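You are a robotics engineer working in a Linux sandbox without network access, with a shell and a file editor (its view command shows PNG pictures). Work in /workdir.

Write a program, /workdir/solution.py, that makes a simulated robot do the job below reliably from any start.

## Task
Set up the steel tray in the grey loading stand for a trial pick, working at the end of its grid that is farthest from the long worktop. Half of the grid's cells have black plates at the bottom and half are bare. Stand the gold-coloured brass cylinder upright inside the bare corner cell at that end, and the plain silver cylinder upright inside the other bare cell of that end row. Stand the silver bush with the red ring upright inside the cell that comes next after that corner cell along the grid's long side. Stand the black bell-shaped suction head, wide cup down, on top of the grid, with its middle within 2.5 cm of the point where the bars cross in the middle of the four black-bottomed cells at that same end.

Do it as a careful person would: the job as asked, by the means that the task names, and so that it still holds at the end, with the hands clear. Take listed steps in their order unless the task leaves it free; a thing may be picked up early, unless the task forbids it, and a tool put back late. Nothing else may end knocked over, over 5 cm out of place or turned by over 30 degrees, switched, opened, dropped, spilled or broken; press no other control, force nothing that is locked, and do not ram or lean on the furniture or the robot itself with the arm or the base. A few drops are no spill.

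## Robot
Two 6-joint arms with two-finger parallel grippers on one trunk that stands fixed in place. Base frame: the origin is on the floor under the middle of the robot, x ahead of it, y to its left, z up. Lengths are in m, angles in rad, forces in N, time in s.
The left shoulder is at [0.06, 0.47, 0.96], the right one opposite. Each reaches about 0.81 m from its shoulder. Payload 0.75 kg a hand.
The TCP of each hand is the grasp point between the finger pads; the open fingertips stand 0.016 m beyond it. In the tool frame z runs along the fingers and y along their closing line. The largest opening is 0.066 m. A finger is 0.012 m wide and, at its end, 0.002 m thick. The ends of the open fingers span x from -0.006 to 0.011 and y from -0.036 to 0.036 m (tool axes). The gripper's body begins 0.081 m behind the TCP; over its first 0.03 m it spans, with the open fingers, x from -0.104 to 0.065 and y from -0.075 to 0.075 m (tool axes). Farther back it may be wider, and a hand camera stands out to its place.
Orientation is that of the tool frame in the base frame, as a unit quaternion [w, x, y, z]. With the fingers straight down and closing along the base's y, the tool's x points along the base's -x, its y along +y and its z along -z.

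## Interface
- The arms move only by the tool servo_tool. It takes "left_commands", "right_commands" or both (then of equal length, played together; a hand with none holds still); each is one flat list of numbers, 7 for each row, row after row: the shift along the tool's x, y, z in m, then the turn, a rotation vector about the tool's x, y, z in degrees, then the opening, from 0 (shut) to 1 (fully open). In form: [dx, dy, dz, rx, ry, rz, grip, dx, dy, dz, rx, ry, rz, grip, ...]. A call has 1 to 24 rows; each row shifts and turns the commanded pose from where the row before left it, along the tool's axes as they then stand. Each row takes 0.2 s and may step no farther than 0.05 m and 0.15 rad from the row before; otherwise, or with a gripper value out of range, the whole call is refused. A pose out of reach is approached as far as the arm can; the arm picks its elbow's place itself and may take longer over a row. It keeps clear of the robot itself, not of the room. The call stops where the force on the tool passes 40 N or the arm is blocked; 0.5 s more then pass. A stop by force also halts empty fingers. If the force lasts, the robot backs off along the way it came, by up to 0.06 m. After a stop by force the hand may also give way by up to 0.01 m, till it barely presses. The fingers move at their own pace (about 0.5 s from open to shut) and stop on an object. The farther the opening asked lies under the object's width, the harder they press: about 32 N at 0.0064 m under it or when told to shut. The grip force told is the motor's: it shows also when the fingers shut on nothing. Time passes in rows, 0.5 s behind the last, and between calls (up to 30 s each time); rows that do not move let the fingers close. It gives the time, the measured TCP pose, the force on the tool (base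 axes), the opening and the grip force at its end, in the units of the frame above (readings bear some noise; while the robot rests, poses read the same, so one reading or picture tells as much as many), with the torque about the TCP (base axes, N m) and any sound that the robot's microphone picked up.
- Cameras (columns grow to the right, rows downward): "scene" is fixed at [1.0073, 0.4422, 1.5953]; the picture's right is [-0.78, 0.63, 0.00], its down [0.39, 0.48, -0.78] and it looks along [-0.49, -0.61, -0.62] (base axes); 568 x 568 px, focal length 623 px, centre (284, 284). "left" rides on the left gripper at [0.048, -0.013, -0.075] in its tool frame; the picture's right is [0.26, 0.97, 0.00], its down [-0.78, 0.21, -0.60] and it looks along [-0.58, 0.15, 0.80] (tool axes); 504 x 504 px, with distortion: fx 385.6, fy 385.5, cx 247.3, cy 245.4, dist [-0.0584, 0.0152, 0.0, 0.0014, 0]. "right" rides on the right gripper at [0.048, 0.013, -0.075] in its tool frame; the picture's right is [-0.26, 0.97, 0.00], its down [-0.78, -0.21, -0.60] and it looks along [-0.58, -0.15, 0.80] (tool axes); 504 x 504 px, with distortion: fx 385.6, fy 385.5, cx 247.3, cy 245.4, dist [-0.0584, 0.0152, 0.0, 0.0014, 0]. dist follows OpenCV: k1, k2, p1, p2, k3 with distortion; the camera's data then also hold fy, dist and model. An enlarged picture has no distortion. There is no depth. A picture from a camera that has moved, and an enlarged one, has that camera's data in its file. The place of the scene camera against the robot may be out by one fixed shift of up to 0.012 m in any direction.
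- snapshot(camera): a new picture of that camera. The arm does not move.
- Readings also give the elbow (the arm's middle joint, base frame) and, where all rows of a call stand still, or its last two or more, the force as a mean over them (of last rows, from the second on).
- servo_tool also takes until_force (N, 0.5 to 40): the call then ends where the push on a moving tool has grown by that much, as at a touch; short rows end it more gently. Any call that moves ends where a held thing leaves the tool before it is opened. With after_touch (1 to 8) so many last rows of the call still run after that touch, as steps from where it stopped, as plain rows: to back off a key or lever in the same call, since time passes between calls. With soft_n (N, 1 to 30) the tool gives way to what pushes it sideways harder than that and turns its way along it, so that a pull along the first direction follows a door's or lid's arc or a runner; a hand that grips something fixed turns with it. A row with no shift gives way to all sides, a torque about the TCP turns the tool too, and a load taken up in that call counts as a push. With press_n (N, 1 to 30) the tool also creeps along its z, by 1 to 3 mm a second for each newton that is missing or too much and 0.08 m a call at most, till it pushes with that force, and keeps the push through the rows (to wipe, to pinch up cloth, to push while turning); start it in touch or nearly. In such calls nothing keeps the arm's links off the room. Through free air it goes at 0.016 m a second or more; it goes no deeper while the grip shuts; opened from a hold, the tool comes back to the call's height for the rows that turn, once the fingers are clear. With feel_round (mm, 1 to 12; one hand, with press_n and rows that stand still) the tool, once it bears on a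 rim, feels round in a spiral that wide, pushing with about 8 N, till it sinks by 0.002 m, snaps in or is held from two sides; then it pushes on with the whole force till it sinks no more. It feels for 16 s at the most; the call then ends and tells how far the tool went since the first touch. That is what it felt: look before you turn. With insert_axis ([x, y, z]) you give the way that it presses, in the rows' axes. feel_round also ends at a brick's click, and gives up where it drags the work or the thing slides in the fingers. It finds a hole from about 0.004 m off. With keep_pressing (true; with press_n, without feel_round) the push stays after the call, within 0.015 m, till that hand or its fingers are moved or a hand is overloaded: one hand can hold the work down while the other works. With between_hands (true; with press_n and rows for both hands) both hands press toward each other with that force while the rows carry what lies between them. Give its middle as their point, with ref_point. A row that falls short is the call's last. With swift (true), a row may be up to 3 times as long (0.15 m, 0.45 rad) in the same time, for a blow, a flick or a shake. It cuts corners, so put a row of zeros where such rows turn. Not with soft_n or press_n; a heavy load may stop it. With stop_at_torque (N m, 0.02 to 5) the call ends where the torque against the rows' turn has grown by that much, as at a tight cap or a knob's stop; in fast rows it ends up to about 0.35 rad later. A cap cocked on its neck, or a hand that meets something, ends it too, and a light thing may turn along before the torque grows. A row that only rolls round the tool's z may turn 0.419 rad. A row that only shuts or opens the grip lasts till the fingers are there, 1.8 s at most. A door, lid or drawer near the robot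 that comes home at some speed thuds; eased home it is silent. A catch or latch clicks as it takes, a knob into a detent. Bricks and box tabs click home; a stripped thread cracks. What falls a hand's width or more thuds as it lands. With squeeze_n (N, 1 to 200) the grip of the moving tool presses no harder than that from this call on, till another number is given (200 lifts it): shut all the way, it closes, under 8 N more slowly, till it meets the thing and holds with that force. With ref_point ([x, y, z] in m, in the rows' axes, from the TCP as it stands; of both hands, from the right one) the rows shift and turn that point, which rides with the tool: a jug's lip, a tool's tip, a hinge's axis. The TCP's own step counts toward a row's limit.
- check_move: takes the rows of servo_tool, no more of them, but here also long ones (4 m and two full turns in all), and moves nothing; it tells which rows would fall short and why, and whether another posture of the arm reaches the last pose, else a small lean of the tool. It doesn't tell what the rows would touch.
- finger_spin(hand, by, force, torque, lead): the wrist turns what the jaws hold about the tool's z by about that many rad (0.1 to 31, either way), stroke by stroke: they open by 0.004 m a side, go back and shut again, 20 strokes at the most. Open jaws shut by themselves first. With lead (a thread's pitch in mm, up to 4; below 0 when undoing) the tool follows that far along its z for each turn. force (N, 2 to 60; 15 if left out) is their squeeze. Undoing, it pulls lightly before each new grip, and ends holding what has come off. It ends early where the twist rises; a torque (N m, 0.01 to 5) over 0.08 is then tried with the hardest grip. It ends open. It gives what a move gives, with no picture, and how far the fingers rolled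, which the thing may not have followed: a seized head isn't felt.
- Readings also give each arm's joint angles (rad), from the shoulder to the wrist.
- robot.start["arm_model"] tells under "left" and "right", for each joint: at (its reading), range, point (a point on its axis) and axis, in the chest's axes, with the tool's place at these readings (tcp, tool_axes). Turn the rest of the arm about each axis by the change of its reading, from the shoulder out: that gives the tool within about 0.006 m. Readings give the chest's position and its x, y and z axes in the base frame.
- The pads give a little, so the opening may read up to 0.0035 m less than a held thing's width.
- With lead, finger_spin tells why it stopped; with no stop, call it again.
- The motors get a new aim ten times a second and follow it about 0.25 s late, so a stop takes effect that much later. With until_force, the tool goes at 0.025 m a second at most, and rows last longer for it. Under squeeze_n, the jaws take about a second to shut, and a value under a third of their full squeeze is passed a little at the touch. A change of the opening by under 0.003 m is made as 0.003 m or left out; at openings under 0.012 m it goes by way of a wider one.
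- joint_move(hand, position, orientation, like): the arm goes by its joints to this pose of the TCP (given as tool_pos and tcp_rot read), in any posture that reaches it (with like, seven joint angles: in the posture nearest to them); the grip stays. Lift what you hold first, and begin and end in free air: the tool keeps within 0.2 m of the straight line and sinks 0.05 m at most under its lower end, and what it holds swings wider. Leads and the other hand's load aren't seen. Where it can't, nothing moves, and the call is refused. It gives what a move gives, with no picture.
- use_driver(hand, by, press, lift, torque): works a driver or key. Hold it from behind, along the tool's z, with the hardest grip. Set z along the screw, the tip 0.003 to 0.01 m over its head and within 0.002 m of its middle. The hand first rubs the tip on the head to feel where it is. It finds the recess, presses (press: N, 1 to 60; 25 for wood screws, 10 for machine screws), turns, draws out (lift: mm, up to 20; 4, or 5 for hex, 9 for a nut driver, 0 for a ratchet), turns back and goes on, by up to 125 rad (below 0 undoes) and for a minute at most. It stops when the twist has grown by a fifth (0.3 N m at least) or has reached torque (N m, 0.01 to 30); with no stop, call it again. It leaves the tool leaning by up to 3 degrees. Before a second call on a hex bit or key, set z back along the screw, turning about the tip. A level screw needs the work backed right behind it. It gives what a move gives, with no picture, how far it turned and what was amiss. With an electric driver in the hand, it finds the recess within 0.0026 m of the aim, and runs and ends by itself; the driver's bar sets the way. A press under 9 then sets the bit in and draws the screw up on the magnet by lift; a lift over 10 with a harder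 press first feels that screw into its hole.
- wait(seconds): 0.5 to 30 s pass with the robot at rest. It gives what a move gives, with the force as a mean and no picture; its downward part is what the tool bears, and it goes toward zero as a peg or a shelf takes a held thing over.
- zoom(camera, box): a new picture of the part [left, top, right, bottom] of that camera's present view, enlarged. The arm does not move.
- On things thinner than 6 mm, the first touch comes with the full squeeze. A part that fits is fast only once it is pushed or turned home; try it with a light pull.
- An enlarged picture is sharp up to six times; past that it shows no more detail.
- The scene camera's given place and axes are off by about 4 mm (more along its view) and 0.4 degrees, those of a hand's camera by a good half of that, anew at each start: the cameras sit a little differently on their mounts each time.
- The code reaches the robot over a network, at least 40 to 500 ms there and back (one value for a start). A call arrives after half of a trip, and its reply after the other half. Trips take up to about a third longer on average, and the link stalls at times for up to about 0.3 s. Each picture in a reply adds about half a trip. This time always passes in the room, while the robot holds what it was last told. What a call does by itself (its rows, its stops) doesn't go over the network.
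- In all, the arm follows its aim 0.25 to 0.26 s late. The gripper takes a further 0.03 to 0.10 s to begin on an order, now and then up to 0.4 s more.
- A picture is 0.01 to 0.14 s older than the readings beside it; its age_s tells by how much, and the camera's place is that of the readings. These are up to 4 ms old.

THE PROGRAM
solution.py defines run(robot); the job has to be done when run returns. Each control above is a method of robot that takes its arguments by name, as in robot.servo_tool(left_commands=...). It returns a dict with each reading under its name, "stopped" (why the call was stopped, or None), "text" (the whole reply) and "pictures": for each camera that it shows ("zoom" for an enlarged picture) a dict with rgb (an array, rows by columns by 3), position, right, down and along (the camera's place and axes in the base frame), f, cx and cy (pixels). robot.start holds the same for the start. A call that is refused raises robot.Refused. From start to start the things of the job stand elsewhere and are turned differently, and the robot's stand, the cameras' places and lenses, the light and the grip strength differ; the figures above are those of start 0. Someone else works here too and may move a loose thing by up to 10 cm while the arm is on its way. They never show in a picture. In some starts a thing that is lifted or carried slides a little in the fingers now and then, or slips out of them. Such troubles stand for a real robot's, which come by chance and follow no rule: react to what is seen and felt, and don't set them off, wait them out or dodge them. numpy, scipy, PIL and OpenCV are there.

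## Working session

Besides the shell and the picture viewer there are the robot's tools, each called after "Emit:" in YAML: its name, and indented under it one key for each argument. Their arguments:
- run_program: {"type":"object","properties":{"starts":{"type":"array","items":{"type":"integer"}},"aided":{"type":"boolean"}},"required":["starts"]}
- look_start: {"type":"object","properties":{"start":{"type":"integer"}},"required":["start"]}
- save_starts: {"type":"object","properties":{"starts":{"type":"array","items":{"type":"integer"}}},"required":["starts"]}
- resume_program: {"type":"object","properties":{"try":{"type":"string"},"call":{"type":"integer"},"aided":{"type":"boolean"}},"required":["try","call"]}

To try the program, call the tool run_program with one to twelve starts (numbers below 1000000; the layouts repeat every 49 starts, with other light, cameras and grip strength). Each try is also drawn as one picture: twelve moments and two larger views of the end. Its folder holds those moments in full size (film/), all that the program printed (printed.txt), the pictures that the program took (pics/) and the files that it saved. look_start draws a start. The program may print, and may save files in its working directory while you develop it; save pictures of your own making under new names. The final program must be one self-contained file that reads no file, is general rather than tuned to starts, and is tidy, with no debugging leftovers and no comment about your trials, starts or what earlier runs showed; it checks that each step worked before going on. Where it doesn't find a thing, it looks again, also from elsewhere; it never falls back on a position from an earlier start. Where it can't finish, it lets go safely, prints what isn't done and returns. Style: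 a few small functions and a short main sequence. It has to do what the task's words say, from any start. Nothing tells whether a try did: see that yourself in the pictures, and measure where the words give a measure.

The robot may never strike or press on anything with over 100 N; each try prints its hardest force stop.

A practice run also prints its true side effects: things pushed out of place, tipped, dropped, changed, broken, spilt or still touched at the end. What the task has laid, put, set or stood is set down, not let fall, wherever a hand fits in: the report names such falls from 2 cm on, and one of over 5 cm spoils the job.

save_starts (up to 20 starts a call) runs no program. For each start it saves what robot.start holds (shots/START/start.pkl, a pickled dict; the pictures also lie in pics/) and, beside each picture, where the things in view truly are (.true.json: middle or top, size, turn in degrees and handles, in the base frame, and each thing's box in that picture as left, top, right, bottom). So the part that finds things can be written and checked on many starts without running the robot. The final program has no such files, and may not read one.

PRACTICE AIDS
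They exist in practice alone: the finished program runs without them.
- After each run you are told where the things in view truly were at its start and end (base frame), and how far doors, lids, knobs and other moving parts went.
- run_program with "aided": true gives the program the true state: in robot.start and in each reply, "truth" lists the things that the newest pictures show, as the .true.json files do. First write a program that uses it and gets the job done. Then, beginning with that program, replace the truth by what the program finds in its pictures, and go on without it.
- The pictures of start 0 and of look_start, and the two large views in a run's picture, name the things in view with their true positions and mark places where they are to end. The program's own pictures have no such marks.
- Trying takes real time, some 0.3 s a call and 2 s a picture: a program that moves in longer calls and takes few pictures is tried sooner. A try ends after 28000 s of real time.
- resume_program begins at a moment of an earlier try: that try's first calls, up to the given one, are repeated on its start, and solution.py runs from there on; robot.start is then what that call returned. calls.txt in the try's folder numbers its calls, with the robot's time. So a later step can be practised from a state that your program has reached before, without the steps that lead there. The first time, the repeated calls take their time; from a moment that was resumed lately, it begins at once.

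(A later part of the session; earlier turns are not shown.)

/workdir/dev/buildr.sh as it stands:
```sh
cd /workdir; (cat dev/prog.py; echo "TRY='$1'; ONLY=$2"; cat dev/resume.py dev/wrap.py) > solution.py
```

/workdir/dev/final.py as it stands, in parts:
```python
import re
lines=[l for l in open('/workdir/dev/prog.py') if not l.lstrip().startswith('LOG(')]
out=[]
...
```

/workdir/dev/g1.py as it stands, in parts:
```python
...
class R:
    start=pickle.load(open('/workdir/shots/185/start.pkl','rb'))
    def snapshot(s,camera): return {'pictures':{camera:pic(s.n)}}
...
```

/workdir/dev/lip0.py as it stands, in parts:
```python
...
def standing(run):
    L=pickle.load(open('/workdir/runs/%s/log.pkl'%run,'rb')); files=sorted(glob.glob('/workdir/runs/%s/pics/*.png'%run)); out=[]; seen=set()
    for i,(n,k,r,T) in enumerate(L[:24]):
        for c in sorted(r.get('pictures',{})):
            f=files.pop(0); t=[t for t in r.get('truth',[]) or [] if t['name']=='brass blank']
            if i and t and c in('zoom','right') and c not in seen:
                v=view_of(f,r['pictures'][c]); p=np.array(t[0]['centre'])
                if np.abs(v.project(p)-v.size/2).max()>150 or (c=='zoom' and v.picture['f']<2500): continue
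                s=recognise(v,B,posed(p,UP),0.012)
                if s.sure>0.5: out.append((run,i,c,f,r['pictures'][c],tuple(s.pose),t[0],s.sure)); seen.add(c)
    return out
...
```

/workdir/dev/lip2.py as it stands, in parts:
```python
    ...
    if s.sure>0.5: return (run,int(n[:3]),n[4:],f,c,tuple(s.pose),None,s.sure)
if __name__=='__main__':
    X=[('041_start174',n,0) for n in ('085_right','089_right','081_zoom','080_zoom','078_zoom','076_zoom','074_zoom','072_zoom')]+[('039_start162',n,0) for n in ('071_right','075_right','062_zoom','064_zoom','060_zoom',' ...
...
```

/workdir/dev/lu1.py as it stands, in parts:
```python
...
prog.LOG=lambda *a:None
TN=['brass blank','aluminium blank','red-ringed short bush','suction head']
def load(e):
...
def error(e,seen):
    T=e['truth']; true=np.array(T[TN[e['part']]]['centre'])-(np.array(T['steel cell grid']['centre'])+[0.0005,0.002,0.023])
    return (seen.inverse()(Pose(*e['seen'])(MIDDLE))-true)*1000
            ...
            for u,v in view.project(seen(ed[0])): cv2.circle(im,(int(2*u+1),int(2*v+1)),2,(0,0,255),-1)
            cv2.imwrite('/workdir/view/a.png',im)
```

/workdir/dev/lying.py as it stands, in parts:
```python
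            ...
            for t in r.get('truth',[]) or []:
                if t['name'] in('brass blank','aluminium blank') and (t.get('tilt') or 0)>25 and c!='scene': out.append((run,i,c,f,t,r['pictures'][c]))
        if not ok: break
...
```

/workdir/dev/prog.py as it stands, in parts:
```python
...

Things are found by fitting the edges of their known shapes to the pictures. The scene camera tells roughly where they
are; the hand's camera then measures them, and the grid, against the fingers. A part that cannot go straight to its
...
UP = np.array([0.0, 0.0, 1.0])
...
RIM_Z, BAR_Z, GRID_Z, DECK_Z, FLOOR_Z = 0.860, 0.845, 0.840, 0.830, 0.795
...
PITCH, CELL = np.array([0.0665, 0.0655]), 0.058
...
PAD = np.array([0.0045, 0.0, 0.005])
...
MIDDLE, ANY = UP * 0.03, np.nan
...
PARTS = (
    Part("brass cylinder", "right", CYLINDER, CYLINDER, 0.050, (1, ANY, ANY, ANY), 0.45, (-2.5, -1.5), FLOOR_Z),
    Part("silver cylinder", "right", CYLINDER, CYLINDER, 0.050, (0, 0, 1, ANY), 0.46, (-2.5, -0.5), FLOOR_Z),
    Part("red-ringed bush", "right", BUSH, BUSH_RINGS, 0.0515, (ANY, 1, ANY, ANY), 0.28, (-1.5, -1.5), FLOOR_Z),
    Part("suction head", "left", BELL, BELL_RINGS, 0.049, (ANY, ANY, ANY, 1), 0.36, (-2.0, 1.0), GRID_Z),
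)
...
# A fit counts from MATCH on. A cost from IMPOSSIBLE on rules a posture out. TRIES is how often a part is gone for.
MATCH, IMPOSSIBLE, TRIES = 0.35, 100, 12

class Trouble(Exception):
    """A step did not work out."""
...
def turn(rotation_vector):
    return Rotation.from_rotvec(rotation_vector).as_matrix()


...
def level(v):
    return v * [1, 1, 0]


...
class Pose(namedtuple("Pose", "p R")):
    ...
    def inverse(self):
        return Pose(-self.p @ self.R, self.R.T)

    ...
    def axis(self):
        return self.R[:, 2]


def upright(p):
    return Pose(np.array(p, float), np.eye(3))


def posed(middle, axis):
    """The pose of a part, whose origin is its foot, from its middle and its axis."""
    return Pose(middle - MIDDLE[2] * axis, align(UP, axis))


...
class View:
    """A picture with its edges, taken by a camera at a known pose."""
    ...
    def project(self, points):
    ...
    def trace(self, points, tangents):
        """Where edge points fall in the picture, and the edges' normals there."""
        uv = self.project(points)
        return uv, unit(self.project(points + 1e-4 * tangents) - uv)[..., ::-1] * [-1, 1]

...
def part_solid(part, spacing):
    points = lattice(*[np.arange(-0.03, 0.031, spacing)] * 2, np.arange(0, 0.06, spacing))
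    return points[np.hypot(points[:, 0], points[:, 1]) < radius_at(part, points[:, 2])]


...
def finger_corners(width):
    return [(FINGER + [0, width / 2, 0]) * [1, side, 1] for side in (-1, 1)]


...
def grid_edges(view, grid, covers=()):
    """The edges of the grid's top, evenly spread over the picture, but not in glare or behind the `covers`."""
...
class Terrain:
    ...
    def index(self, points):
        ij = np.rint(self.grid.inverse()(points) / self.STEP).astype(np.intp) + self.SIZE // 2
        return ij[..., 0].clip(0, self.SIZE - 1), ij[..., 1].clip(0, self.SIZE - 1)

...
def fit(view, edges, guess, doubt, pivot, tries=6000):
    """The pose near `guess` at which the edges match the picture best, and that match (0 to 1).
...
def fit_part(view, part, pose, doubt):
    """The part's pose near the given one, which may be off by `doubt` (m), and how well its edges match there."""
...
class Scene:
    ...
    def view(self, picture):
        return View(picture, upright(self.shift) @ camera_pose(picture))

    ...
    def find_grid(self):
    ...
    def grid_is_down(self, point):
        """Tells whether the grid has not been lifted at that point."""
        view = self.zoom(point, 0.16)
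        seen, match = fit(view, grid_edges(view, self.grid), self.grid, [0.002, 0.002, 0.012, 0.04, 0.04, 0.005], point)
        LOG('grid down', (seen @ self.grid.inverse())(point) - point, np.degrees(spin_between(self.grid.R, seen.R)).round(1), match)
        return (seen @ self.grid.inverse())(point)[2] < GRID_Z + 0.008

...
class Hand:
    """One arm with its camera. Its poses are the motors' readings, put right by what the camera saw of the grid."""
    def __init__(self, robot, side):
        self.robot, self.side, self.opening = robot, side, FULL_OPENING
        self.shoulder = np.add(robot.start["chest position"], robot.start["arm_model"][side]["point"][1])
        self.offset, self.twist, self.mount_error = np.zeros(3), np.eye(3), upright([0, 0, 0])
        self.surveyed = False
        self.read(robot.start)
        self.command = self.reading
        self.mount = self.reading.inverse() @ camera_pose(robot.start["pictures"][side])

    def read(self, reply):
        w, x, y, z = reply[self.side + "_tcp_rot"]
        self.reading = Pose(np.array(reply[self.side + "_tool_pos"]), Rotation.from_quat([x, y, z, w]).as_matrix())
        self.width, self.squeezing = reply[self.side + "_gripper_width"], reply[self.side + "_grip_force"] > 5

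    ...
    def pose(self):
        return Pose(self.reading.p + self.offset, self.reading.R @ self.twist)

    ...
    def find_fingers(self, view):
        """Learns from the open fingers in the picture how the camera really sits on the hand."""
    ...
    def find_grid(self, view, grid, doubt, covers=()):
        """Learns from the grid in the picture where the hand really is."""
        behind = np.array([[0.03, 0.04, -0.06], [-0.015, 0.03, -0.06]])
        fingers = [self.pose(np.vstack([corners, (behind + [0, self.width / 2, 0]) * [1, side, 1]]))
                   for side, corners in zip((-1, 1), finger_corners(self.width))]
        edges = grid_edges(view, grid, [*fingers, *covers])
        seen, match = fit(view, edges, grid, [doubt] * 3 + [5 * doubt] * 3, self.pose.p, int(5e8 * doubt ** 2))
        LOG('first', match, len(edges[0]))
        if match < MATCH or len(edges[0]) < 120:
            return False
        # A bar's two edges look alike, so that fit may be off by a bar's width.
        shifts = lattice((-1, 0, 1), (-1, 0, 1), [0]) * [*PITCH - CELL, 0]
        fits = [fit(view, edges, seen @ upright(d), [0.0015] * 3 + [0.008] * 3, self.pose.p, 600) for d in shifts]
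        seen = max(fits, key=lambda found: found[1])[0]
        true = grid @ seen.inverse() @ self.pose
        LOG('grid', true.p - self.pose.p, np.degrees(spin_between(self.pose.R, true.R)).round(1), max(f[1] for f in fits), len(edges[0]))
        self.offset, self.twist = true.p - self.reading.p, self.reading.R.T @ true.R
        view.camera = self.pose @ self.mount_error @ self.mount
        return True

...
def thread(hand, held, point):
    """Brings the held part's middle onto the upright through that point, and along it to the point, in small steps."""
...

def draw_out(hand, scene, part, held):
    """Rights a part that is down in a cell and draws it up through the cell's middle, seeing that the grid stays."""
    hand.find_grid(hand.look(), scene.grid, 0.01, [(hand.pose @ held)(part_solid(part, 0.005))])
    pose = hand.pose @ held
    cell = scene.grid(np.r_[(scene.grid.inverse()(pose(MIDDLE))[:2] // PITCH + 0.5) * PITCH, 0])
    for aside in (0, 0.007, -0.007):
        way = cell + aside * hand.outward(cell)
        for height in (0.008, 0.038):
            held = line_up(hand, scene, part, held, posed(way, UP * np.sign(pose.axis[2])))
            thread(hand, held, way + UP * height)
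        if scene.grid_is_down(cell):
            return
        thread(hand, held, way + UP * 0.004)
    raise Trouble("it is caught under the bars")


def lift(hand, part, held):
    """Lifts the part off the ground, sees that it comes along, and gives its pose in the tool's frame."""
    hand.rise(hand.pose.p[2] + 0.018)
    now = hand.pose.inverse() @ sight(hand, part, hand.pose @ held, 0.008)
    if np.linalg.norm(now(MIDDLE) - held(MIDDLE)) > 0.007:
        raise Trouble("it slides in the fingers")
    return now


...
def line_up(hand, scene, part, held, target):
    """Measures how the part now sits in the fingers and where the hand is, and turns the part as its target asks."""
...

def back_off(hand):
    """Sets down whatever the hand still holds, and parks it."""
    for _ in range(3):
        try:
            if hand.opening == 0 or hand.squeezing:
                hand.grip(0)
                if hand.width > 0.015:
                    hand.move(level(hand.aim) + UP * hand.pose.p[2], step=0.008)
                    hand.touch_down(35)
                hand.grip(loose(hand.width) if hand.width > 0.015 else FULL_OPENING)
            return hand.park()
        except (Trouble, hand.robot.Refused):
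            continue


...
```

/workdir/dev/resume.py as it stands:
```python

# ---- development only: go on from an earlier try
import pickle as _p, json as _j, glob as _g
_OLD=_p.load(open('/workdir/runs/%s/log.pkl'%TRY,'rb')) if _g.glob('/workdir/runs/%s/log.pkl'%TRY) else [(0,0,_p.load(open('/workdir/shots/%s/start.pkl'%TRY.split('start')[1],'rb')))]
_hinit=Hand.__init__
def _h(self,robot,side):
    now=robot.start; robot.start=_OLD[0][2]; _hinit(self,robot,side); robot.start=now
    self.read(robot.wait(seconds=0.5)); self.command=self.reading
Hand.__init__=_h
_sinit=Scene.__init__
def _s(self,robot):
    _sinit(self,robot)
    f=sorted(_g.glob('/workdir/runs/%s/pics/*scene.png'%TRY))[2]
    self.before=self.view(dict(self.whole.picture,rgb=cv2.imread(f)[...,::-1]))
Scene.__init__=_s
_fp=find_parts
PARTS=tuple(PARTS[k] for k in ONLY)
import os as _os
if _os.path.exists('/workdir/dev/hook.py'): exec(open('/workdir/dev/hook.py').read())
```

```bash
cd /workdir && grep -v "recognise\|change\| first \|centre\|fingers" runs/049_start185/log.txt | sed 's/  */ /g' | awk '/truth/{k=$4; l[k]=$0; p=1; next} {if(p){for(k in l) print l[k]; delete l; p=0}; print}' | cut -c1-120 | head -120
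```

```text
 286.6 #7 scene grid [ 0.69 -0.004 0.838] 0.6074
 401.2 #24 grid [-8.5 -9.9 -3.7] [-1.5 -0.9 0.8] 0.6166 674
 406.9 #28 grid [ 1.4 -1.4 -1.3] [-0.1 0.1 0.2] 0.5831 658
 406.9 #28 plan 3.66 0.008 218 pick [ 0.62 -0.32 -0.72] [-0.64 0.32 -0.7 ] to [0.33 0.068 0.888] [-0.87 -0.5 0. ] [-0.68
 428.5 #31 sight suction head [ 0.4 6.7 -2.6] [3.3 4.5 0.1] 0.6041
 430.8 #33 sight suction head [-1.7 -2.8 -0.5] [0.1 0.2 0. ] 0.5118
 435.1 #36 miss [-0.2 -0.8 2.3]
 436.6 #38 sight suction head [-0.1 0.7 -0.1] [0.1 0.8 0. ] 0.5116
 436.6 #38 held [-1.1 0.3 -1.6] 0.0547
 436.6 #40 grid [-10.9 1.6 -0.8] [ 0.8 -1.9 1.2] 0.4991 463
 436.6 #41 inhand [ 0.6 -0.4 -0.1] [-0.1 -0. -0. ] 0.523
 436.6 #41 grid [-11.7 -10.7 -6.1] [-0.2 0.3 -0.3] 0.4686 449
 436.6 #41 lean [ 0.1 1.5 -0. ]
 456.9 #51 truth suction h [0.541, 0.106, 0.859] 178
 456.9 #53 inhand [-1.6 0.5 1.8] [1.1 1.9 0. ] 0.4883
 456.9 #53 grid [-1.6 -4.1 -8.3] [ 1.1 -0.8 -0.6] 0.43 414
 456.9 #53 lean [ 0.7 0.6 -0. ]
 469.8 #62 truth suction h [0.542, 0.113, 0.9] 176
 469.8 #62 truth steel cel [0.699, 0.0, 0.843] 6
 469.8 #64 grid down [ 1.1 -1.3 39.4] [ 4.6 3.9 -0.5] 0.4837
 482.9 #75 truth suction h [0.54, 0.111, 0.879] 179
 476.9 #69 truth steel cel [0.698, 0.0, 0.836] 7
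 482.9 #77 inhand [ 0.7 -0.1 -0.4] [-2.1 -2.2 -0. ] 0.4374
 482.9 #77 grid [-5.9 -2.6 -8.5] [-1.4 -0.2 -0.1] 0.3641 319
 482.9 #77 lean [-0. 1.9 -0. ]
 489.6 #79 truth red-ringe [0.604, -0.096, 0.824] 0
 491.1 #80 truth suction h [0.556, 0.108, 0.872] 166
 489.6 #79 truth aluminium [0.537, -0.03, 0.825] 0
 491.1 #80 truth steel cel [0.703, -0.003, 0.83] 5
 489.6 #79 truth brass bla [0.538, -0.097, 0.825] 0
 491.1 #80 STOP stopped in row 2 (left hand): the force on the tool passed its limit at 40 N (the readings are from afte
 491.1 #81 SHORT []
 491.1 #81 TROUBLE stopped in row 2 (left hand): the force on the tool passed its limit at 40 N (the readings are from a
 493.5 #84 touch [0.523 0.085 0.867] 0.0028
 494.3 #84 truth suction h [0.556, 0.108, 0.865] 167
 494.3 #84 truth steel cel [0.703, -0.003, 0.826] 4
 494.3 #85 touch [0.523 0.084 0.863] 0.0019
 495.1 #85 truth suction h [0.556, 0.107, 0.861] 167
 495.1 #85 truth steel cel [0.703, -0.004, 0.824] 3
 495.1 #86 touch [0.523 0.084 0.858] 0.0018
 495.9 #86 truth suction h [0.556, 0.107, 0.858] 167
 495.9 #87 touch [0.522 0.084 0.856] 0.0032
 496.7 #87 truth suction h [0.556, 0.107, 0.854] 167
 496.7 #87 truth steel cel [0.703, -0.005, 0.82] 1
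 496.7 #88 touch [0.522 0.084 0.851] 0.0026
 497.5 #88 truth suction h [0.556, 0.107, 0.849] 167
 497.5 #88 truth steel cel [0.703, -0.005, 0.818] 0
 497.5 #89 touch [0.522 0.084 0.847] 0.0024
 498.3 #90 touch [0.523 0.084 0.846] 0.0053
 503.7 #92 truth suction h [0.548, 0.105, 0.835] 180
 629.9 #114 plan 6.935 0.049 -60 pick [-0.01 -0.8 -0.61] [ 0.03 0.61 -0.8 ] to [0.448 0.264 0.86 ] [ 0. -0. 1.] [ 0.3 0.
 652.2 #117 sight suction head [-8.1 0.9 -9.6] [3.1 2.2 5.4] 0.2095
 652.2 #117 TROUBLE it is not where it was expected
 687.8 #131 grid [-22.3 3.9 -10.3] [-1.3 -0.6 0.7] 0.387 589
 687.8 #131 plan 4.552 0.008 266 pick [ 0.65 -0.24 -0.72] [-0.01 0.95 -0.33] to [0.463 0.29 0.888] [-0.5 -0.87 0. ] [-0.
 718.9 #134 sight suction head [-3.2 -3. -4.5] [-4.7 -0.3 -1.2] 0.4136
 721.2 #136 sight suction head [-8.9 -7.8 8.8] [-0.9 -0. -0.1] 0.1473
 721.2 #136 TROUBLE it is not where it was expected
 799.5 #170 grid [-18.2 1.5 11.1] [-1.1 1. -2. ] 0.4279 618
 799.5 #170 plan 6.453 0.049 68 pick [ 0.36 -0.48 -0.8 ] [-0.85 0.18 -0.49] to [0.548 0.265 0.86 ] [ 0. -0. 1.] [ 0.46 -
 822.1 #173 sight suction head [ 20.6 -5.1 -27.4] [ 0.3 1.8 -0.3] 0.4486
 824.8 #175 sight suction head [-4.6 -0. 7. ] [ 0.3 -1.3 -0.3] 0.2035
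 824.8 #175 TROUBLE it is not where it was expected
 860.6 #190 grid [-4.3 5.7 13.8] [0.3 1.5 0.2] 0.5098 612
 860.6 #190 plan 2.977 0.008 226 pick [ 0.54 -0.45 -0.71] [-0.57 0.43 -0.7 ] to [0.383 0.238 0.888] [0.5 0.87 0. ] [ 0.3
 880.7 #193 sight suction head [22.9 2.8 9.1] [ 2.1 8. -0.1] 0.3017
 880.7 #193 TROUBLE it is not where it was expected
 939.9 #222 grid [-2.6 4.4 7.2] [0.4 0.6 0. ] 0.4965 623
 939.9 #222 plan 6.875 0.049 -56 pick [ 0.29 -0.79 -0.54] [ 0.19 0.6 -0.78] to [0.304 0.173 0.86 ] [0. 0. 1.] [ 0.53 0.6
 963.6 #225 sight suction head [-10.8 -11.7 -18.8] [ 7.6 -1.1 -3.4] 0.2445
 963.6 #225 TROUBLE it is not where it was expected
 995.9 #240 grid [0.1 0.1 0.9] [-0. 0.1 0.1] 0.5178 621
 995.9 #240 plan 2.979 0.008 226 pick [ 0.54 -0.44 -0.72] [-0.57 0.44 -0.69] to [0.383 0.238 0.888] [0.5 0.87 0. ] [ 0.3
1016.6 #243 sight suction head [19.3 5. 11.7] [0.4 8.7 0.1] 0.2557
1016.6 #243 TROUBLE it is not where it was expected
1072.7 #272 grid [ 3.6 0.7 -0.9] [0.6 0.2 0.1] 0.5115 617
1072.7 #272 plan 8.022 0.049 -64 pick [ 0.45 -0.68 -0.57] [ 0.21 0.71 -0.67] to [0.498 0.264 0.86 ] [0. 0. 1.] [ 0.58 0.
1097.7 #275 sight suction head [-13.8 -0.2 -7.9] [ 3.3 -1.6 -4.2] 0.2198
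1097.7 #275 TROUBLE it is not where it was expected
1133.2 #290 grid [-4.3 -0.6 1.1] [-0.7 -0.2 -0. ] 0.5131 616
1133.2 #290 plan 6.924 0.049 -56 pick [ 0.29 -0.78 -0.55] [ 0.19 0.61 -0.77] to [0.304 0.173 0.86 ] [0. 0. 1.] [ 0.53 0.
1158.2 #293 sight suction head [-6.4 -1.7 -5. ] [ 7.9 0. -0.1] 0.1997
1158.2 #293 TROUBLE it is not where it was expected
1240.6 #327 grid [-0. -0.4 0.4] [-0.1 0. -0. ] 0.5218 616
1240.6 #327 plan 7.177 0.049 -56 pick [ 0.29 -0.79 -0.54] [ 0.19 0.6 -0.78] to [0.304 0.173 0.86 ] [0. 0. 1.] [ 0.53 0.6
1265.4 #330 sight suction head [ 8.3 -21.6 8.3] [-2.8 -0.3 -0.8] 0.1643
1265.4 #330 TROUBLE it is not where it was expected
1302.5 #345 grid [ 4.6 3. -0.2] [1.3 0.2 0.1] 0.5291 624
1302.5 #345 plan 7.76 0.049 -62 pick [ 0.45 -0.7 -0.55] [ 0.23 0.69 -0.69] to [0.498 0.264 0.86 ] [ 0. -0. 1.] [ 0.57 0.
1328.4 #348 sight suction head [ 12.3 -15.9 -0.9] [-1.7 0.9 2.4] 0.1652
1328.4 #348 TROUBLE it is not where it was expected
```

```bash
cd /workdir && cat > dev/g2.py <<'EOF'
import sys,glob,pickle,numpy as np,cv2,prog
from prog import *
prog.LOG=lambda *a:None
def load(run):
    d='/workdir/runs/'+run; L=pickle.load(open(d+'/log.pkl','rb')); files=sorted(glob.glob(d+'/pics/*.png'))
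    for n,k,r,T in L:
        for c in sorted(r.get('pictures',{})):
            while not files[0].endswith(c+'.png'): files.pop(0)
            r['pictures'][c]['file']=files.pop(0)
    return L
class R:
    def snapshot(s,camera):
        p=s.L[s.i][2]['pictures'][camera]; p['rgb']=cv2.imread(p['file'])[...,::-1].copy(); return {'pictures':{camera:p}}
def draw(v,grid,covers=()):
    im=cv2.resize(v.picture['rgb'],None,fx=1.5,fy=1.5)
    for u in v.project(grid(grid_edges(v,grid,covers)[0])): cv2.circle(im,tuple(int(x) for x in (u+.5)*1.5),1,(255,0,0),-1)
    return im[:480]
if __name__=='__main__':
    r=R(); r.L=load('049_start185'); r.start=pickle.load(open('/workdir/shots/185/start.pkl','rb')); h=Hand(r,'left'); grid=upright([0.690,-0.004,GRID_Z]); part=PARTS[3]
    prog.LOG=lambda *a:print('    ',*[((x*1000).round(1) if np.abs(x).max()<.09 else x.round(3)) if isinstance(x,np.ndarray) else x for x in a])
    def look(i): r.i=i-1; return h.look()
    v=look(24); h.find_fingers(v); h.find_grid(v,grid,0.01)
    v=look(28); h.find_grid(v,grid,0.005); h.width=0.0547
    ims=[]
    v=look(40); pose,m=fit_part(v,part,posed(h.pose(PAD)-UP*0.022,-UP),0.008); held=h.pose.inverse()@pose
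    T=r.L[39][3]; true=np.subtract(T['suction head']['centre'],T['steel cell grid']['centre'])*[1,1,0]+grid.p*[1,1,0]+UP*T['suction head']['centre'][2]
    print(pose(MIDDLE),pose.axis,'true',true)
    cov=lambda:[(h.pose@held)(part_solid(part,0.005))]
    ims.append(draw(v,grid,cov())); o,t=h.offset,h.twist
    for d in (0.003,0.005,0.01):
        h.offset,h.twist=o,t; v=look(40); h.find_grid(v,grid,d,cov()); print(d,(h.pose@held)(MIDDLE)-true); ims.append(draw(v,grid,cov()))
    cv2.imwrite('/workdir/view/a.png',np.vstack([np.hstack(ims[:2]),np.hstack(ims[2:])])[...,::-1])
EOF
cd dev && python g2.py
```

```text
     fingers [-1.  -0.8  0.3] 0.53681624
     first 0.6128243 675
     grid [-7.5 -8.  -3.6] [-1.4 -0.9  1.2] 0.6140733 675
     first 0.5882642 658
     grid [ 1.5 -1.2 -0.7] [-0.2  0.2  0.2] 0.5860067 658
[0.51917858 0.08694174 0.83024697] [ 0.00311622  0.00652633 -0.99997385] true [0.518 0.087 0.835]
     first 0.4776794 465
     grid [ 3.   0.9 -0.1] [ 0.7 -1.1  0.9] 0.48413664 465
0.003 [ 0.0046661   0.00056773 -0.00486574]
     first 0.5482236 465
     grid [-3.5  0.4  5.4] [1.8 0.2 0.6] 0.552802 465
0.005 [-2.63160570e-03 -6.84731569e-05  6.65264151e-04]
     first 0.4922759 465
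     grid [-2.2  1.2 -2.2] [ 0.8 -1.9  1.2] 0.49392822 465
0.01 [-0.00017146  0.00077151 -0.0069561 ]
```

View /workdir/view/a.png

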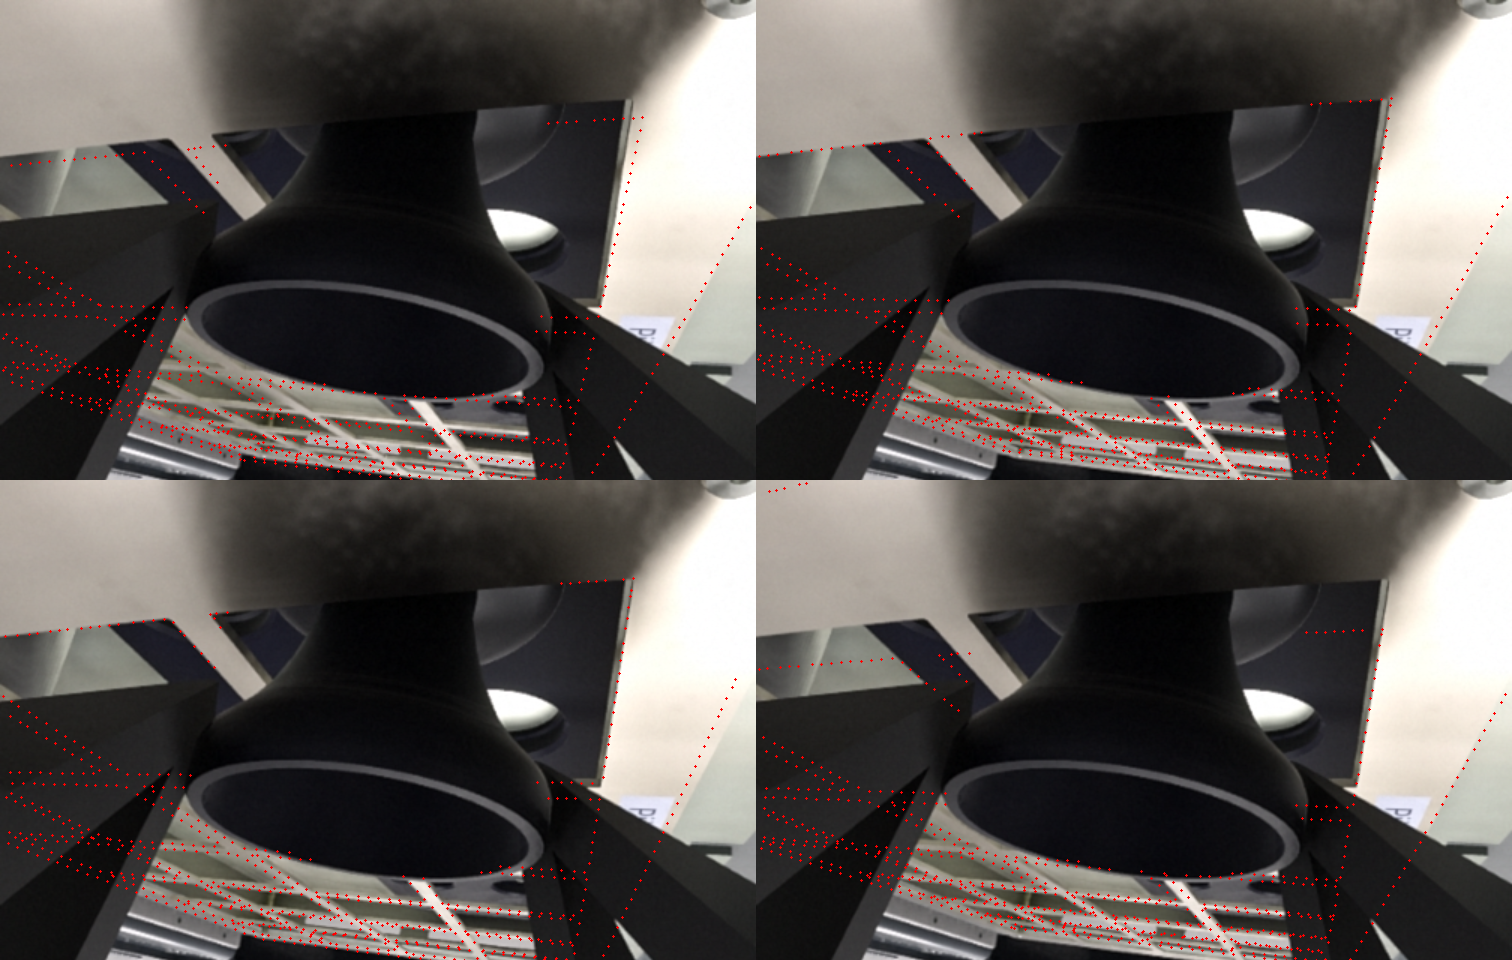

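```bash
cd /workdir && grep -c inhand runs/*/log.txt | grep -v ":0" | sed 's/runs.//; s/_start[0-9]*.log.txt//' | awk -F: '{a[$1]+=$2} END{for(k in a) print k, a[k]}' | sort | tr '\n' ';'; cat > dev/g3.py <<'EOF'
# collects the in-hand pictures of aided runs, with the hand's state before each
import sys,re,glob,pickle,copy,numpy as np,prog
from g2 import *
NAMES=dict(zip(PARTS,('brass blank','aluminium blank','red-ringed short bush','suction head')))
out=[]
for f in sorted(glob.glob('/workdir/runs/*/log.txt')):
    run=f.split('/')[-2]
    if not any(run.startswith(a) for a in sys.argv[2:]): continue
    txt=open(f).read()
    if 'inhand' not in txt: continue
    r=R(); r.L=load(run); r.start=r.L[0][2]
    if 'arm_model' not in r.start or 'left' not in r.start['pictures']:
        g=glob.glob('/workdir/shots/%s/start.pkl'%run.split('start')[1])
        if not g: continue
        r.start=pickle.load(open(g[0],'rb'))
    hands={s:Hand(r,s) for s in ('left','right')}
    grid=upright([*map(float,re.findall(r'scene grid \[\s*(\S+)\s+(\S+)',txt)[-1]),GRID_Z])
    ev={}
    for i,w in re.findall(r'#(\d+) (fingers|grid |inhand)',txt): ev.setdefault(int(i),set()).add(w)
    for i,w in sorted(ev.items()):
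        pics=r.L[i-1][2].get('pictures',{})
        side=next((s for s in pics if s in hands),None)
        if not side: continue
        h=hands[side]; h.read(next(x[2] for x in r.L[:i][::-1] if side+'_tcp_rot' in x[2])); r.i=i-1; v=h.look()
        T=r.L[i-1][3]
        if 'fingers' in w: h.find_fingers(v); h.find_grid(v,grid,0.01)
        elif 'inhand' in w and 'steel cell grid' in T:
            true={p:np.array(T[n]['centre'])+level(grid.p-T['steel cell grid']['centre']) for p,n in NAMES.items() if n in T}
            part=min(true,key=lambda p:np.linalg.norm(true[p]-h.pose(PAD)))
            tilt=T[NAMES[part]].get('tilt',0) or 0
            if 12<tilt<168 or (T['steel cell grid'].get('tilt') or 0)>0 or np.linalg.norm(true[part]-h.pose(PAD))>0.04: continue
            ax=UP*(1 if tilt<90 else -1)
            pose,m=fit_part(v,part,posed(h.pose(PAD)-UP*0.02,ax),0.01)
            if m<MATCH: continue
            held=h.pose.inverse()@pose
            out.append(dict(run=run,i=i,side=side,part=PARTS.index(part),pic={k:x for k,x in v.picture.items() if k!='rgb'},state={k:x for k,x in h.__dict__.items() if k!='robot'},held=held,true=true[part],grid=grid,m=m))
            o,t=h.offset,h.twist
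            h.find_grid(v,grid,0.005,[pose(part_solid(part,0.005))])
            if np.linalg.norm(h.pose(held(MIDDLE))-true[part])>0.006: h.offset,h.twist=o,t
        elif not h.squeezing: h.find_grid(v,grid,0.005)
    for x in r.L:
        for p in x[2].get('pictures',{}).values(): p.pop('rgb',None)
pickle.dump(out,open(sys.argv[1],'wb')); print(len(out))
EOF
cd dev; (python g3.py /tmp/ih1.pkl 020 024 037 038 040 043 044 048 049 030 031 & python g3.py /tmp/ih2.pkl 032 033 034 036 027 028 029; wait) 2>&1 | tail
```

```text
009 7;012 45;014 46;018 9;020 5;021 32;022 32;023 25;024 20;025 32;027 7;028 49;029 4;032 50;033 48;034 5;036 8;037 3;038 4;040 8;043 1;044 4;048 4;049 3;
Still running in the background as job /tmp/bash_jobs.1000/7fac696f574d (pid 11876).
```

```bash
cd /workdir && tail -3 /tmp/bash_jobs.1000/7fac696f574d/stdout | cut -c1-200 | tail -2; cat > dev/g4.py <<'EOF'
import sys,pickle,numpy as np,cv2,prog
from multiprocessing import Pool
from prog import *
prog.LOG=lambda *a:None
cv2.setNumThreads(1)
D=pickle.load(open('/tmp/ih1.pkl','rb'))+pickle.load(open('/tmp/ih2.pkl','rb'))
base=prog.grid_edges
def variant(least):
    def edges(view,grid,covers=()):
        p,t=base(view,grid,covers)
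        if not len(p): return p,t
        uv,n=view.trace(grid(p),t@grid.R.T)
        w=np.abs(((view.project(grid(p+0.008*t[:,[1,0,2]]))-uv)*n).sum(1))
        return p[w>least],t[w>least]
    return edges
V=[float(a) for a in sys.argv[1:]]
def one(d):
    res=[]
    pic=dict(d['pic'],rgb=cv2.imread(d['pic']['file'])[...,::-1].copy()); v=None
    for least in V:
        prog.grid_edges=variant(least)
        h=Hand.__new__(Hand); h.__dict__.update(d['state'])
        cam=h.pose@h.mount_error@h.mount
        v=v or View(pic,cam); v.camera=cam
        n=[0,0]
        def LOG(*a):
            if a[0]=='first': n[:]=a[1:3]
        prog.LOG=LOG
        prior=h.pose(d['held'](MIDDLE))-d['true']
        ok=h.find_grid(v,d['grid'],0.005,[(h.pose@d['held'])(part_solid(PARTS[d['part']],0.005))])
        res.append([*(h.pose(d['held'](MIDDLE))-d['true']),ok,*n,*prior])
    return res
if __name__=='__main__':
    E=np.array(Pool(2).map(one,D)); pickle.dump((V,E),open('/tmp/E.pkl','wb'))
    for k,least in enumerate(V):
        e=np.linalg.norm(E[:,k,:2],axis=1)*1000; z=np.abs(E[:,k,2])*1000
        print(least,'ok',int(E[:,k,3].sum()),'of',len(E),'xy med/90/max',np.percentile(e,[50,90,100]).round(1),'>6:',(e>6).sum(),'z',np.percentile(z,[50,90,100]).round(1),'n min/med',np.percentile(E[:,k,5],[0,10,50]),'match',np.percentile(E[:,k,4],[0,10,50]).round(2))
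    for d,e in zip(D,E):
        if np.linalg.norm(e[:,:3],axis=1).max()>0.007 or d['true'][2]<0.86 and d['part']==3: print(d['run'],d['i'],d['part'],round(d['true'][2],3),(np.linalg.norm(e[0,6:])*1000).round(),(np.linalg.norm(e[:,:3],axis=1)*1000).round(1),e[:,5])
EOF
cd dev && OMP_NUM_THREADS=1 OPENBLAS_NUM_THREADS=1 timeout 570 python g4.py 0 4 6
```

```text
009 7;012 45;014 46;018 9;020 5;021 32;022 32;023 25;024 20;025 32;027 7;028 49;029 4;032 50;033 48;034 5;036 8;037 3;038 4;040 8;043 1;044 4;048 4;049 3;37
169
0.0 ok 202 of 206 xy med/90/max [ 2.3  3.6 22. ] >6: 4 z [1.8 2.8 8.3] n min/med [  0. 286. 373.] match [0.   0.45 0.54]
4.0 ok 200 of 206 xy med/90/max [ 2.3  3.3 22. ] >6: 5 z [1.9 2.9 8.3] n min/med [  0. 201. 279.] match [0.   0.47 0.56]
6.0 ok 195 of 206 xy med/90/max [ 2.2  3.3 22. ] >6: 4 z [1.9 2.8 8.3] n min/med [  0.  164.  214.5] match [0.   0.49 0.57]
020_start25 39 3 0.835 10.0 [6.2 9.7 9.7] [343.  99.  93.]
020_start25 52 3 0.855 6.0 [3.6 2.5 5.5] [322. 134. 111.]
024_start3 124 0 0.949 7.0 [7.1 7.1 7.1] [11. 11. 11.]
024_start5 323 3 0.938 23.0 [22.7 22.7 22.7] [0. 0. 0.]
048_start185 41 3 0.835 6.0 [2.5 6.5 6.5] [405. 110.  94.]
049_start185 41 3 0.835 5.0 [2.7 2.6 5. ] [466. 122.  90.]
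028_start103 117 1 0.955 16.0 [16.1 16.1 16.1] [354.  98.  46.]
029_start103 140 1 0.902 6.0 [11.4 12.9  2.1] [355. 286. 236.]
032_start131 216 3 0.911 22.0 [21.8 21.8 21.8] [196. 191. 153.]
```

```bash
cd /workdir/dev && sed -i 's/len(edges\[0\]) < 120/len(edges[0]) < MINPTS/; s/^MATCH, IMPOSSIBLE, TRIES = 0.35, 100, 12/&\nMINPTS = 120/' prog.py && cat > g5.py <<'EOF'
import sys; from g4 import *
import g4
prog.MINPTS=60
S=[d for d in D if d['true'][2]<0.86 and d['part']==3 or d['true'][2]<0.85]
rng=np.random.default_rng(0); jobs=[]
for d in S:
    for k in range(8):
        st=dict(d['state']); h=Hand.__new__(Hand); h.__dict__.update(st)
        err=h.pose(d['held'](MIDDLE))-d['true']
        st['offset']=st['offset']-err*0.5+rng.normal(size=3)*0.004; st['twist']=st['twist']@turn(rng.normal(size=3)*0.012)
        jobs.append(dict(d,state=st))
E=np.array(Pool(2).map(one,jobs)).reshape(len(S),8,len(V),-1)
for d,e in zip(S,E):
    print(d['run'],d['i'],d['part'],round(d['true'][2],3))
    for k,l in enumerate(V): print('   ',l,(np.linalg.norm(e[:,k,:2],axis=1)*1000).round().astype(int),e[:,k,3].astype(int).sum(),e[:,k,5].min())
EOF
OMP_NUM_THREADS=1 OPENBLAS_NUM_THREADS=1 timeout 570 python g5.py 0 3 5 8
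```

```text
020_start25 39 3 0.835
    0.0 [ 2  2  1  3 10  1  1  2] 8 322.0
    3.0 [2 5 1 4 4 3 1 2] 8 95.0
    5.0 [ 2  6  9  2 10  3  2  3] 8 75.0
    8.0 [ 2  5  2  3 12  3  3  5] 8 66.0
020_start25 52 3 0.855
    0.0 [ 3  3  3  4  3 16  2  4] 8 278.0
    3.0 [ 4  2  3 15  3 16  2  2] 8 141.0
    5.0 [ 3  2  3  4  3 18  2 16] 8 108.0
    8.0 [ 2  3  3  2  3 17  2 16] 8 88.0
024_start5 226 2 0.824
    0.0 [3 4 9 4 4 3 4 2] 8 298.0
    3.0 [ 3  4 10  4  4  3  4  3] 8 140.0
    5.0 [ 3  3 10  4  3 11  4  4] 8 139.0
    8.0 [ 3  3 23  3  3  2  3  2] 8 92.0
048_start185 41 3 0.835
    0.0 [7 2 6 2 2 2 2 2] 8 365.0
    3.0 [2 2 5 2 2 2 2 2] 8 118.0
    5.0 [2 2 2 2 2 2 2 2] 8 87.0
    8.0 [2 2 2 2 2 2 2 2] 8 73.0
049_start185 41 3 0.835
    0.0 [ 3  6  3 10  5 18  3 22] 8 440.0
    3.0 [ 3  3  3 17  2 11  1 14] 8 123.0
    5.0 [ 3  4  3  4  3  3  7 14] 8 83.0
    8.0 [ 3  4  2 16  3  3  7 14] 8 64.0
028_start103 169 1 0.849
    0.0 [1 1 1 1 1 1 1 5] 8 330.0
    3.0 [1 1 8 1 1 1 8 8] 7 220.0
    5.0 [7 1 8 1 1 3 8 5] 6 161.0
    8.0 [1 1 9 1 1 4 8 4] 7 125.0
028_start103 211 2 0.848
    0.0 [4 4 6 4 6 4 4 4] 8 301.0
    3.0 [4 4 4 4 4 4 4 4] 8 225.0
    5.0 [12  4  6  4  4  4  4  4] 8 171.0
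    8.0 [11  4  3  4  4  4  4  4] 8 126.0
```

```bash
cd /workdir/dev && cat > g6.py <<'EOF'
import sys; sys.argv=sys.argv[:1]
from g4 import *
S=[d for d in D if d['true'][2]<0.86 and d['part']==3 or d['true'][2]<0.83]
rng=np.random.default_rng(0); jobs=[]
for d in S:
    for k in range(8):
        st=dict(d['state']); h=Hand.__new__(Hand); h.__dict__.update(st)
        err=h.pose(d['held'](MIDDLE))-d['true']
        st['offset']=st['offset']-err*0.5+rng.normal(size=3)*0.004; st['twist']=st['twist']@turn(rng.normal(size=3)*0.012)
        jobs.append(dict(d,state=st))
def one(d):
    pic=dict(d['pic'],rgb=cv2.imread(d['pic']['file'])[...,::-1].copy()); res=[]
    h=Hand.__new__(Hand); h.__dict__.update(d['state']); v=View(pic,h.pose@h.mount_error@h.mount); grid=d['grid']
    behind = np.array([[0.03, 0.04, -0.06], [-0.015, 0.03, -0.06]])
    cov=[h.pose(np.vstack([c,(behind+[0,h.width/2,0])*[1,s,1]])) for s,c in zip((-1,1),finger_corners(h.width))]+[(h.pose@d['held'])(part_solid(PARTS[d['part']],0.005))]
    for least in (0,4):
        e=variant(least)(v,grid,cov)
        fits=[fit(v,e,grid,[.005]*3+[.025]*3,h.pose.p,12500+k) for k in range(6)]
        for n in (1,3,6):
            seen,m=max(fits[:n],key=lambda f:f[1]); res.append([*((grid@seen.inverse()@h.pose)(d['held'](MIDDLE))-d['true']),m])
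    return res
E=np.array(Pool(2).map(one,jobs)).reshape(len(S),8,6,-1)
for d,e in zip(S,E):
    print(d['run'],d['i'],d['part'],round(d['true'][2],3),*[str((np.linalg.norm(e[:,k,:2],axis=1)*1000).round().astype(int)).replace('  ',' ') for k in range(6)],sep='\n  ')
EOF
time OMP_NUM_THREADS=1 OPENBLAS_NUM_THREADS=1 timeout 570 python g6.py | paste - - - - - - - - - - | sed 's/\t */ /g'
```

```text
020_start25 39 3 0.835 [2 5 1 3 4 1 1 2] [2 5 1 3 4 1 1 2] [ 2 11 1 2 4 1 2 5] [2 5 3 2 3 3 2 3] [2 5 3 2 3 3 2 3] [2 5 3 2 3 3 2 3]
020_start25 52 3 0.855 [ 6 3 3 8 3 16 2 5] [ 6 3 3 4 3 16 2 2] [ 6 2 3 4 3 16 2 2] [ 8 2 3 8 3 17 2 9] [ 2 2 3 3 3 16 2 9] [ 2 2 3 3 3 16 2 16]
024_start5 226 2 0.824 [3 4 9 4 4 2 4 2] [3 4 9 4 4 4 4 2] [3 4 9 4 4 4 4 2] [ 3 3 10 4 3 3 3 3] [ 3 3 10 4 3 3 3 3] [ 3 3 10 4 3 3 3 3]
048_start185 41 3 0.835 [2 2 6 3 2 2 2 2] [11 2 6 2 2 2 2 2] [2 2 2 2 2 6 2 2] [2 2 2 2 2 2 2 2] [2 2 2 2 2 2 2 2] [2 2 2 2 2 2 2 2]
049_start185 41 3 0.835 [ 3 5 3 9 5 10 3 21] [ 3 10 3 9 3 10 3 21] [ 3 3 3 9 2 3 3 21] [ 2 2 2 16 3 3 3 14] [ 3 2 2 2 2 3 2 14] [ 3 2 2 2 2 3 2 14]
real	2m0.133s
user	3m50.434s
sys	0m2.177s
```

```bash
cd /workdir && python - <<'EOF'
p='/workdir/dev/prog.py'; s=open(p).read()
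s=s.replace('len(edges[0]) < MINPTS','len(edges[0]) < 120').replace('\nMINPTS = 120','')
a=s.index('def draw_out('); b=s.index('def lift(')
s=s[:a]+'''def draw_out(hand, scene, part, held):
    """Rights a part that is down in a cell and draws it up through the cell's middle, seeing that the grid stays."""
    pose = hand.pose @ held
    cell = scene.grid(np.r_[(scene.grid.inverse()(pose(MIDDLE))[:2] // PITCH + 0.5) * PITCH, 0])
    for height in (0.008, 0.028, 0.04):
        held = line_up(hand, scene, part, held, posed(cell, UP * np.sign(pose.axis[2])))
        thread(hand, held, cell + UP * height)
        if not scene.grid_is_down(cell):
            raise Trouble("it is caught under the bars")


'''+s[b:]
s=s.replace('''        self.offset, self.twist, self.mount_error = np.zeros(3), np.eye(3), upright([0, 0, 0])
        self.surveyed = False
        self.read(robot.start)
''','''        self.mount_error = upright([0, 0, 0])
        self.forget()
        self.read(robot.start)
''')
s=s.replace('''    def read(self, reply):
''','''    def forget(self):
        """Goes by the bare readings till the grid has been looked at anew."""
        self.offset, self.twist, self.surveyed = np.zeros(3), np.eye(3), False

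    def read(self, reply):
''')
s=s.replace('''                back_off(hand)
    return done
''','''                back_off(hand)
                hand.forget()
    return done
''')
open(p,'w').write(s)
EOF
diff dev/prog_v9.py dev/prog.py | head -90; sh dev/buildr.sh 045_start185 "[3]"
```

```text
529a530,536
>     def grid_is_down(self, point):
>         """Tells whether the grid has not been lifted at that point."""
>         view = self.zoom(point, 0.16)
>         seen, match = fit(view, grid_edges(view, self.grid), self.grid, [0.002, 0.002, 0.012, 0.04, 0.04, 0.005], point)
>         LOG('grid down', (seen @ self.grid.inverse())(point) - point, np.degrees(spin_between(self.grid.R, seen.R)).round(1), match)
>         return (seen @ self.grid.inverse())(point)[2] < GRID_Z + 0.008
> 
610,611c617,618
<         self.offset, self.twist, self.mount_error = np.zeros(3), np.eye(3), upright([0, 0, 0])
<         self.surveyed = False
---
>         self.mount_error = upright([0, 0, 0])
>         self.forget()
615a623,626
>     def forget(self):
>         """Goes by the bare readings till the grid has been looked at anew."""
>         self.offset, self.twist, self.surveyed = np.zeros(3), np.eye(3), False
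> 
960a972,980
> def thread(hand, held, point):
>     """Brings the held part's middle onto the upright through that point, and along it to the point, in small steps."""
>     for _ in range(12):
>         miss = point - hand.pose(held(MIDDLE))
>         if np.linalg.norm(miss) > 0.0025:
>             hand.shift(level(miss) + UP * np.clip(miss[2], -0.005, 0.005), step=0.005)
>             LOG('centre', hand.pose(held(MIDDLE)) - point)
> 
> 
962,977c982,989
<     """Rights a part that is down in a cell, and works it up through the cell's middle. The grid must stay down."""
<     hand.find_grid(hand.look(), scene.grid, 0.01, [(hand.pose @ held)(part_solid(part, 0.005))])
<     pose, top = hand.pose @ held, hand.reading.p[2] + 0.028
<     local = scene.grid.inverse()(pose(MIDDLE))
<     middle = scene.grid(np.r_[(local[:2] // PITCH + 0.5) * PITCH, local[2]])
<     for attempt in range(6):
<         held = line_up(hand, scene, part, held, posed(middle, UP * np.sign(pose.axis[2])))
<         LOG('drawn', hand.pose(held(MIDDLE)) - middle)
<         if hand.pose(held(MIDDLE))[2] > middle[2] + 0.0235:
<             return
<         for angle in np.arange(12) * 2.0:
<             wiggle = 0.001 * attempt * np.array([np.cos(angle), np.sin(angle), 0])
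<             rise = min(top - hand.reading.p[2], 0.005)
<             hand.shift(level(middle + wiggle - hand.pose(held(MIDDLE))) + UP * rise, step=0.005)
<             LOG('centre', hand.pose(held(MIDDLE)) - middle)
<     raise Trouble("it is caught under the bars")
---
>     """Rights a part that is down in a cell and draws it up through the cell's middle, seeing that the grid stays."""
>     pose = hand.pose @ held
>     cell = scene.grid(np.r_[(scene.grid.inverse()(pose(MIDDLE))[:2] // PITCH + 0.5) * PITCH, 0])
>     for height in (0.008, 0.028, 0.04):
>         held = line_up(hand, scene, part, held, posed(cell, UP * np.sign(pose.axis[2])))
>         thread(hand, held, cell + UP * height)
>         if not scene.grid_is_down(cell):
>             raise Trouble("it is caught under the bars")
1126a1139
>                 hand.forget()
```

Emit:
resume_program:
  try: "045_start185"
  call: 205
  aided: true

```text
start 185: the program ran to its end; ended at 1252 s after 395 calls; force stops 0; side effects: suction head tipped; picture: runs/050_start185/film.png
truly, at the start (base frame, m): red-ringed short bush middle [0.608, -0.242, 0.889], turned -169.0 degrees; second outer open grid cell top [0.599, -0.098, 0.795], turned 90.0 degrees; aluminium blank middle [0.67, -0.3, 0.89], turned -66.0 degrees; first inner open grid cell top [0.532, -0.033, 0.795], turned 90.0 degrees; brass blank middle [0.325, -0.171, 0.89], turned -75.0 degrees; first outer open grid cell top [0.532, -0.098, 0.795], turned 90.0 degrees; suction head middle [0.495, 0.263, 0.89], turned 28.0 degrees; steel cell grid middle [0.698, -0.002, 0.817], turned 90.0 degrees; vent button middle [0.495, 0.263, 0.922], slid to -0.0 (shut 0.0, open 0.003); black nest plate middle [0.599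, 0.063, 0.8], turned 90.0 degrees
truly, at the end (base frame, m): red-ringed short bush middle [0.6, -0.096, 0.824], turned -159.0 degrees; second outer open grid cell top [0.598, -0.099, 0.795], turned 90.0 degrees; aluminium blank middle [0.533, -0.031, 0.825], turned -36.0 degrees; first inner open grid cell top [0.531, -0.033, 0.795], turned 90.0 degrees; brass blank middle [0.534, -0.097, 0.825], turned -86.0 degrees; first outer open grid cell top [0.531, -0.099, 0.795], turned 90.0 degrees; suction head middle [0.524, 0.099, 0.835], turned -92.0 degrees; steel cell grid middle [0.694, -0.004, 0.817], turned 90.0 degrees
truly, parts that move: vent button slides from 0 (shut) to 3 (open) mm: -0 at the start, -0 to -0 on the way, -0 at the end; sliding carrier plate slides from 0 (shut) to 240 (open) mm: 0 at the start, 0 to 0 on the way, 0 at the end
Not done: the suction head is not in its place
```

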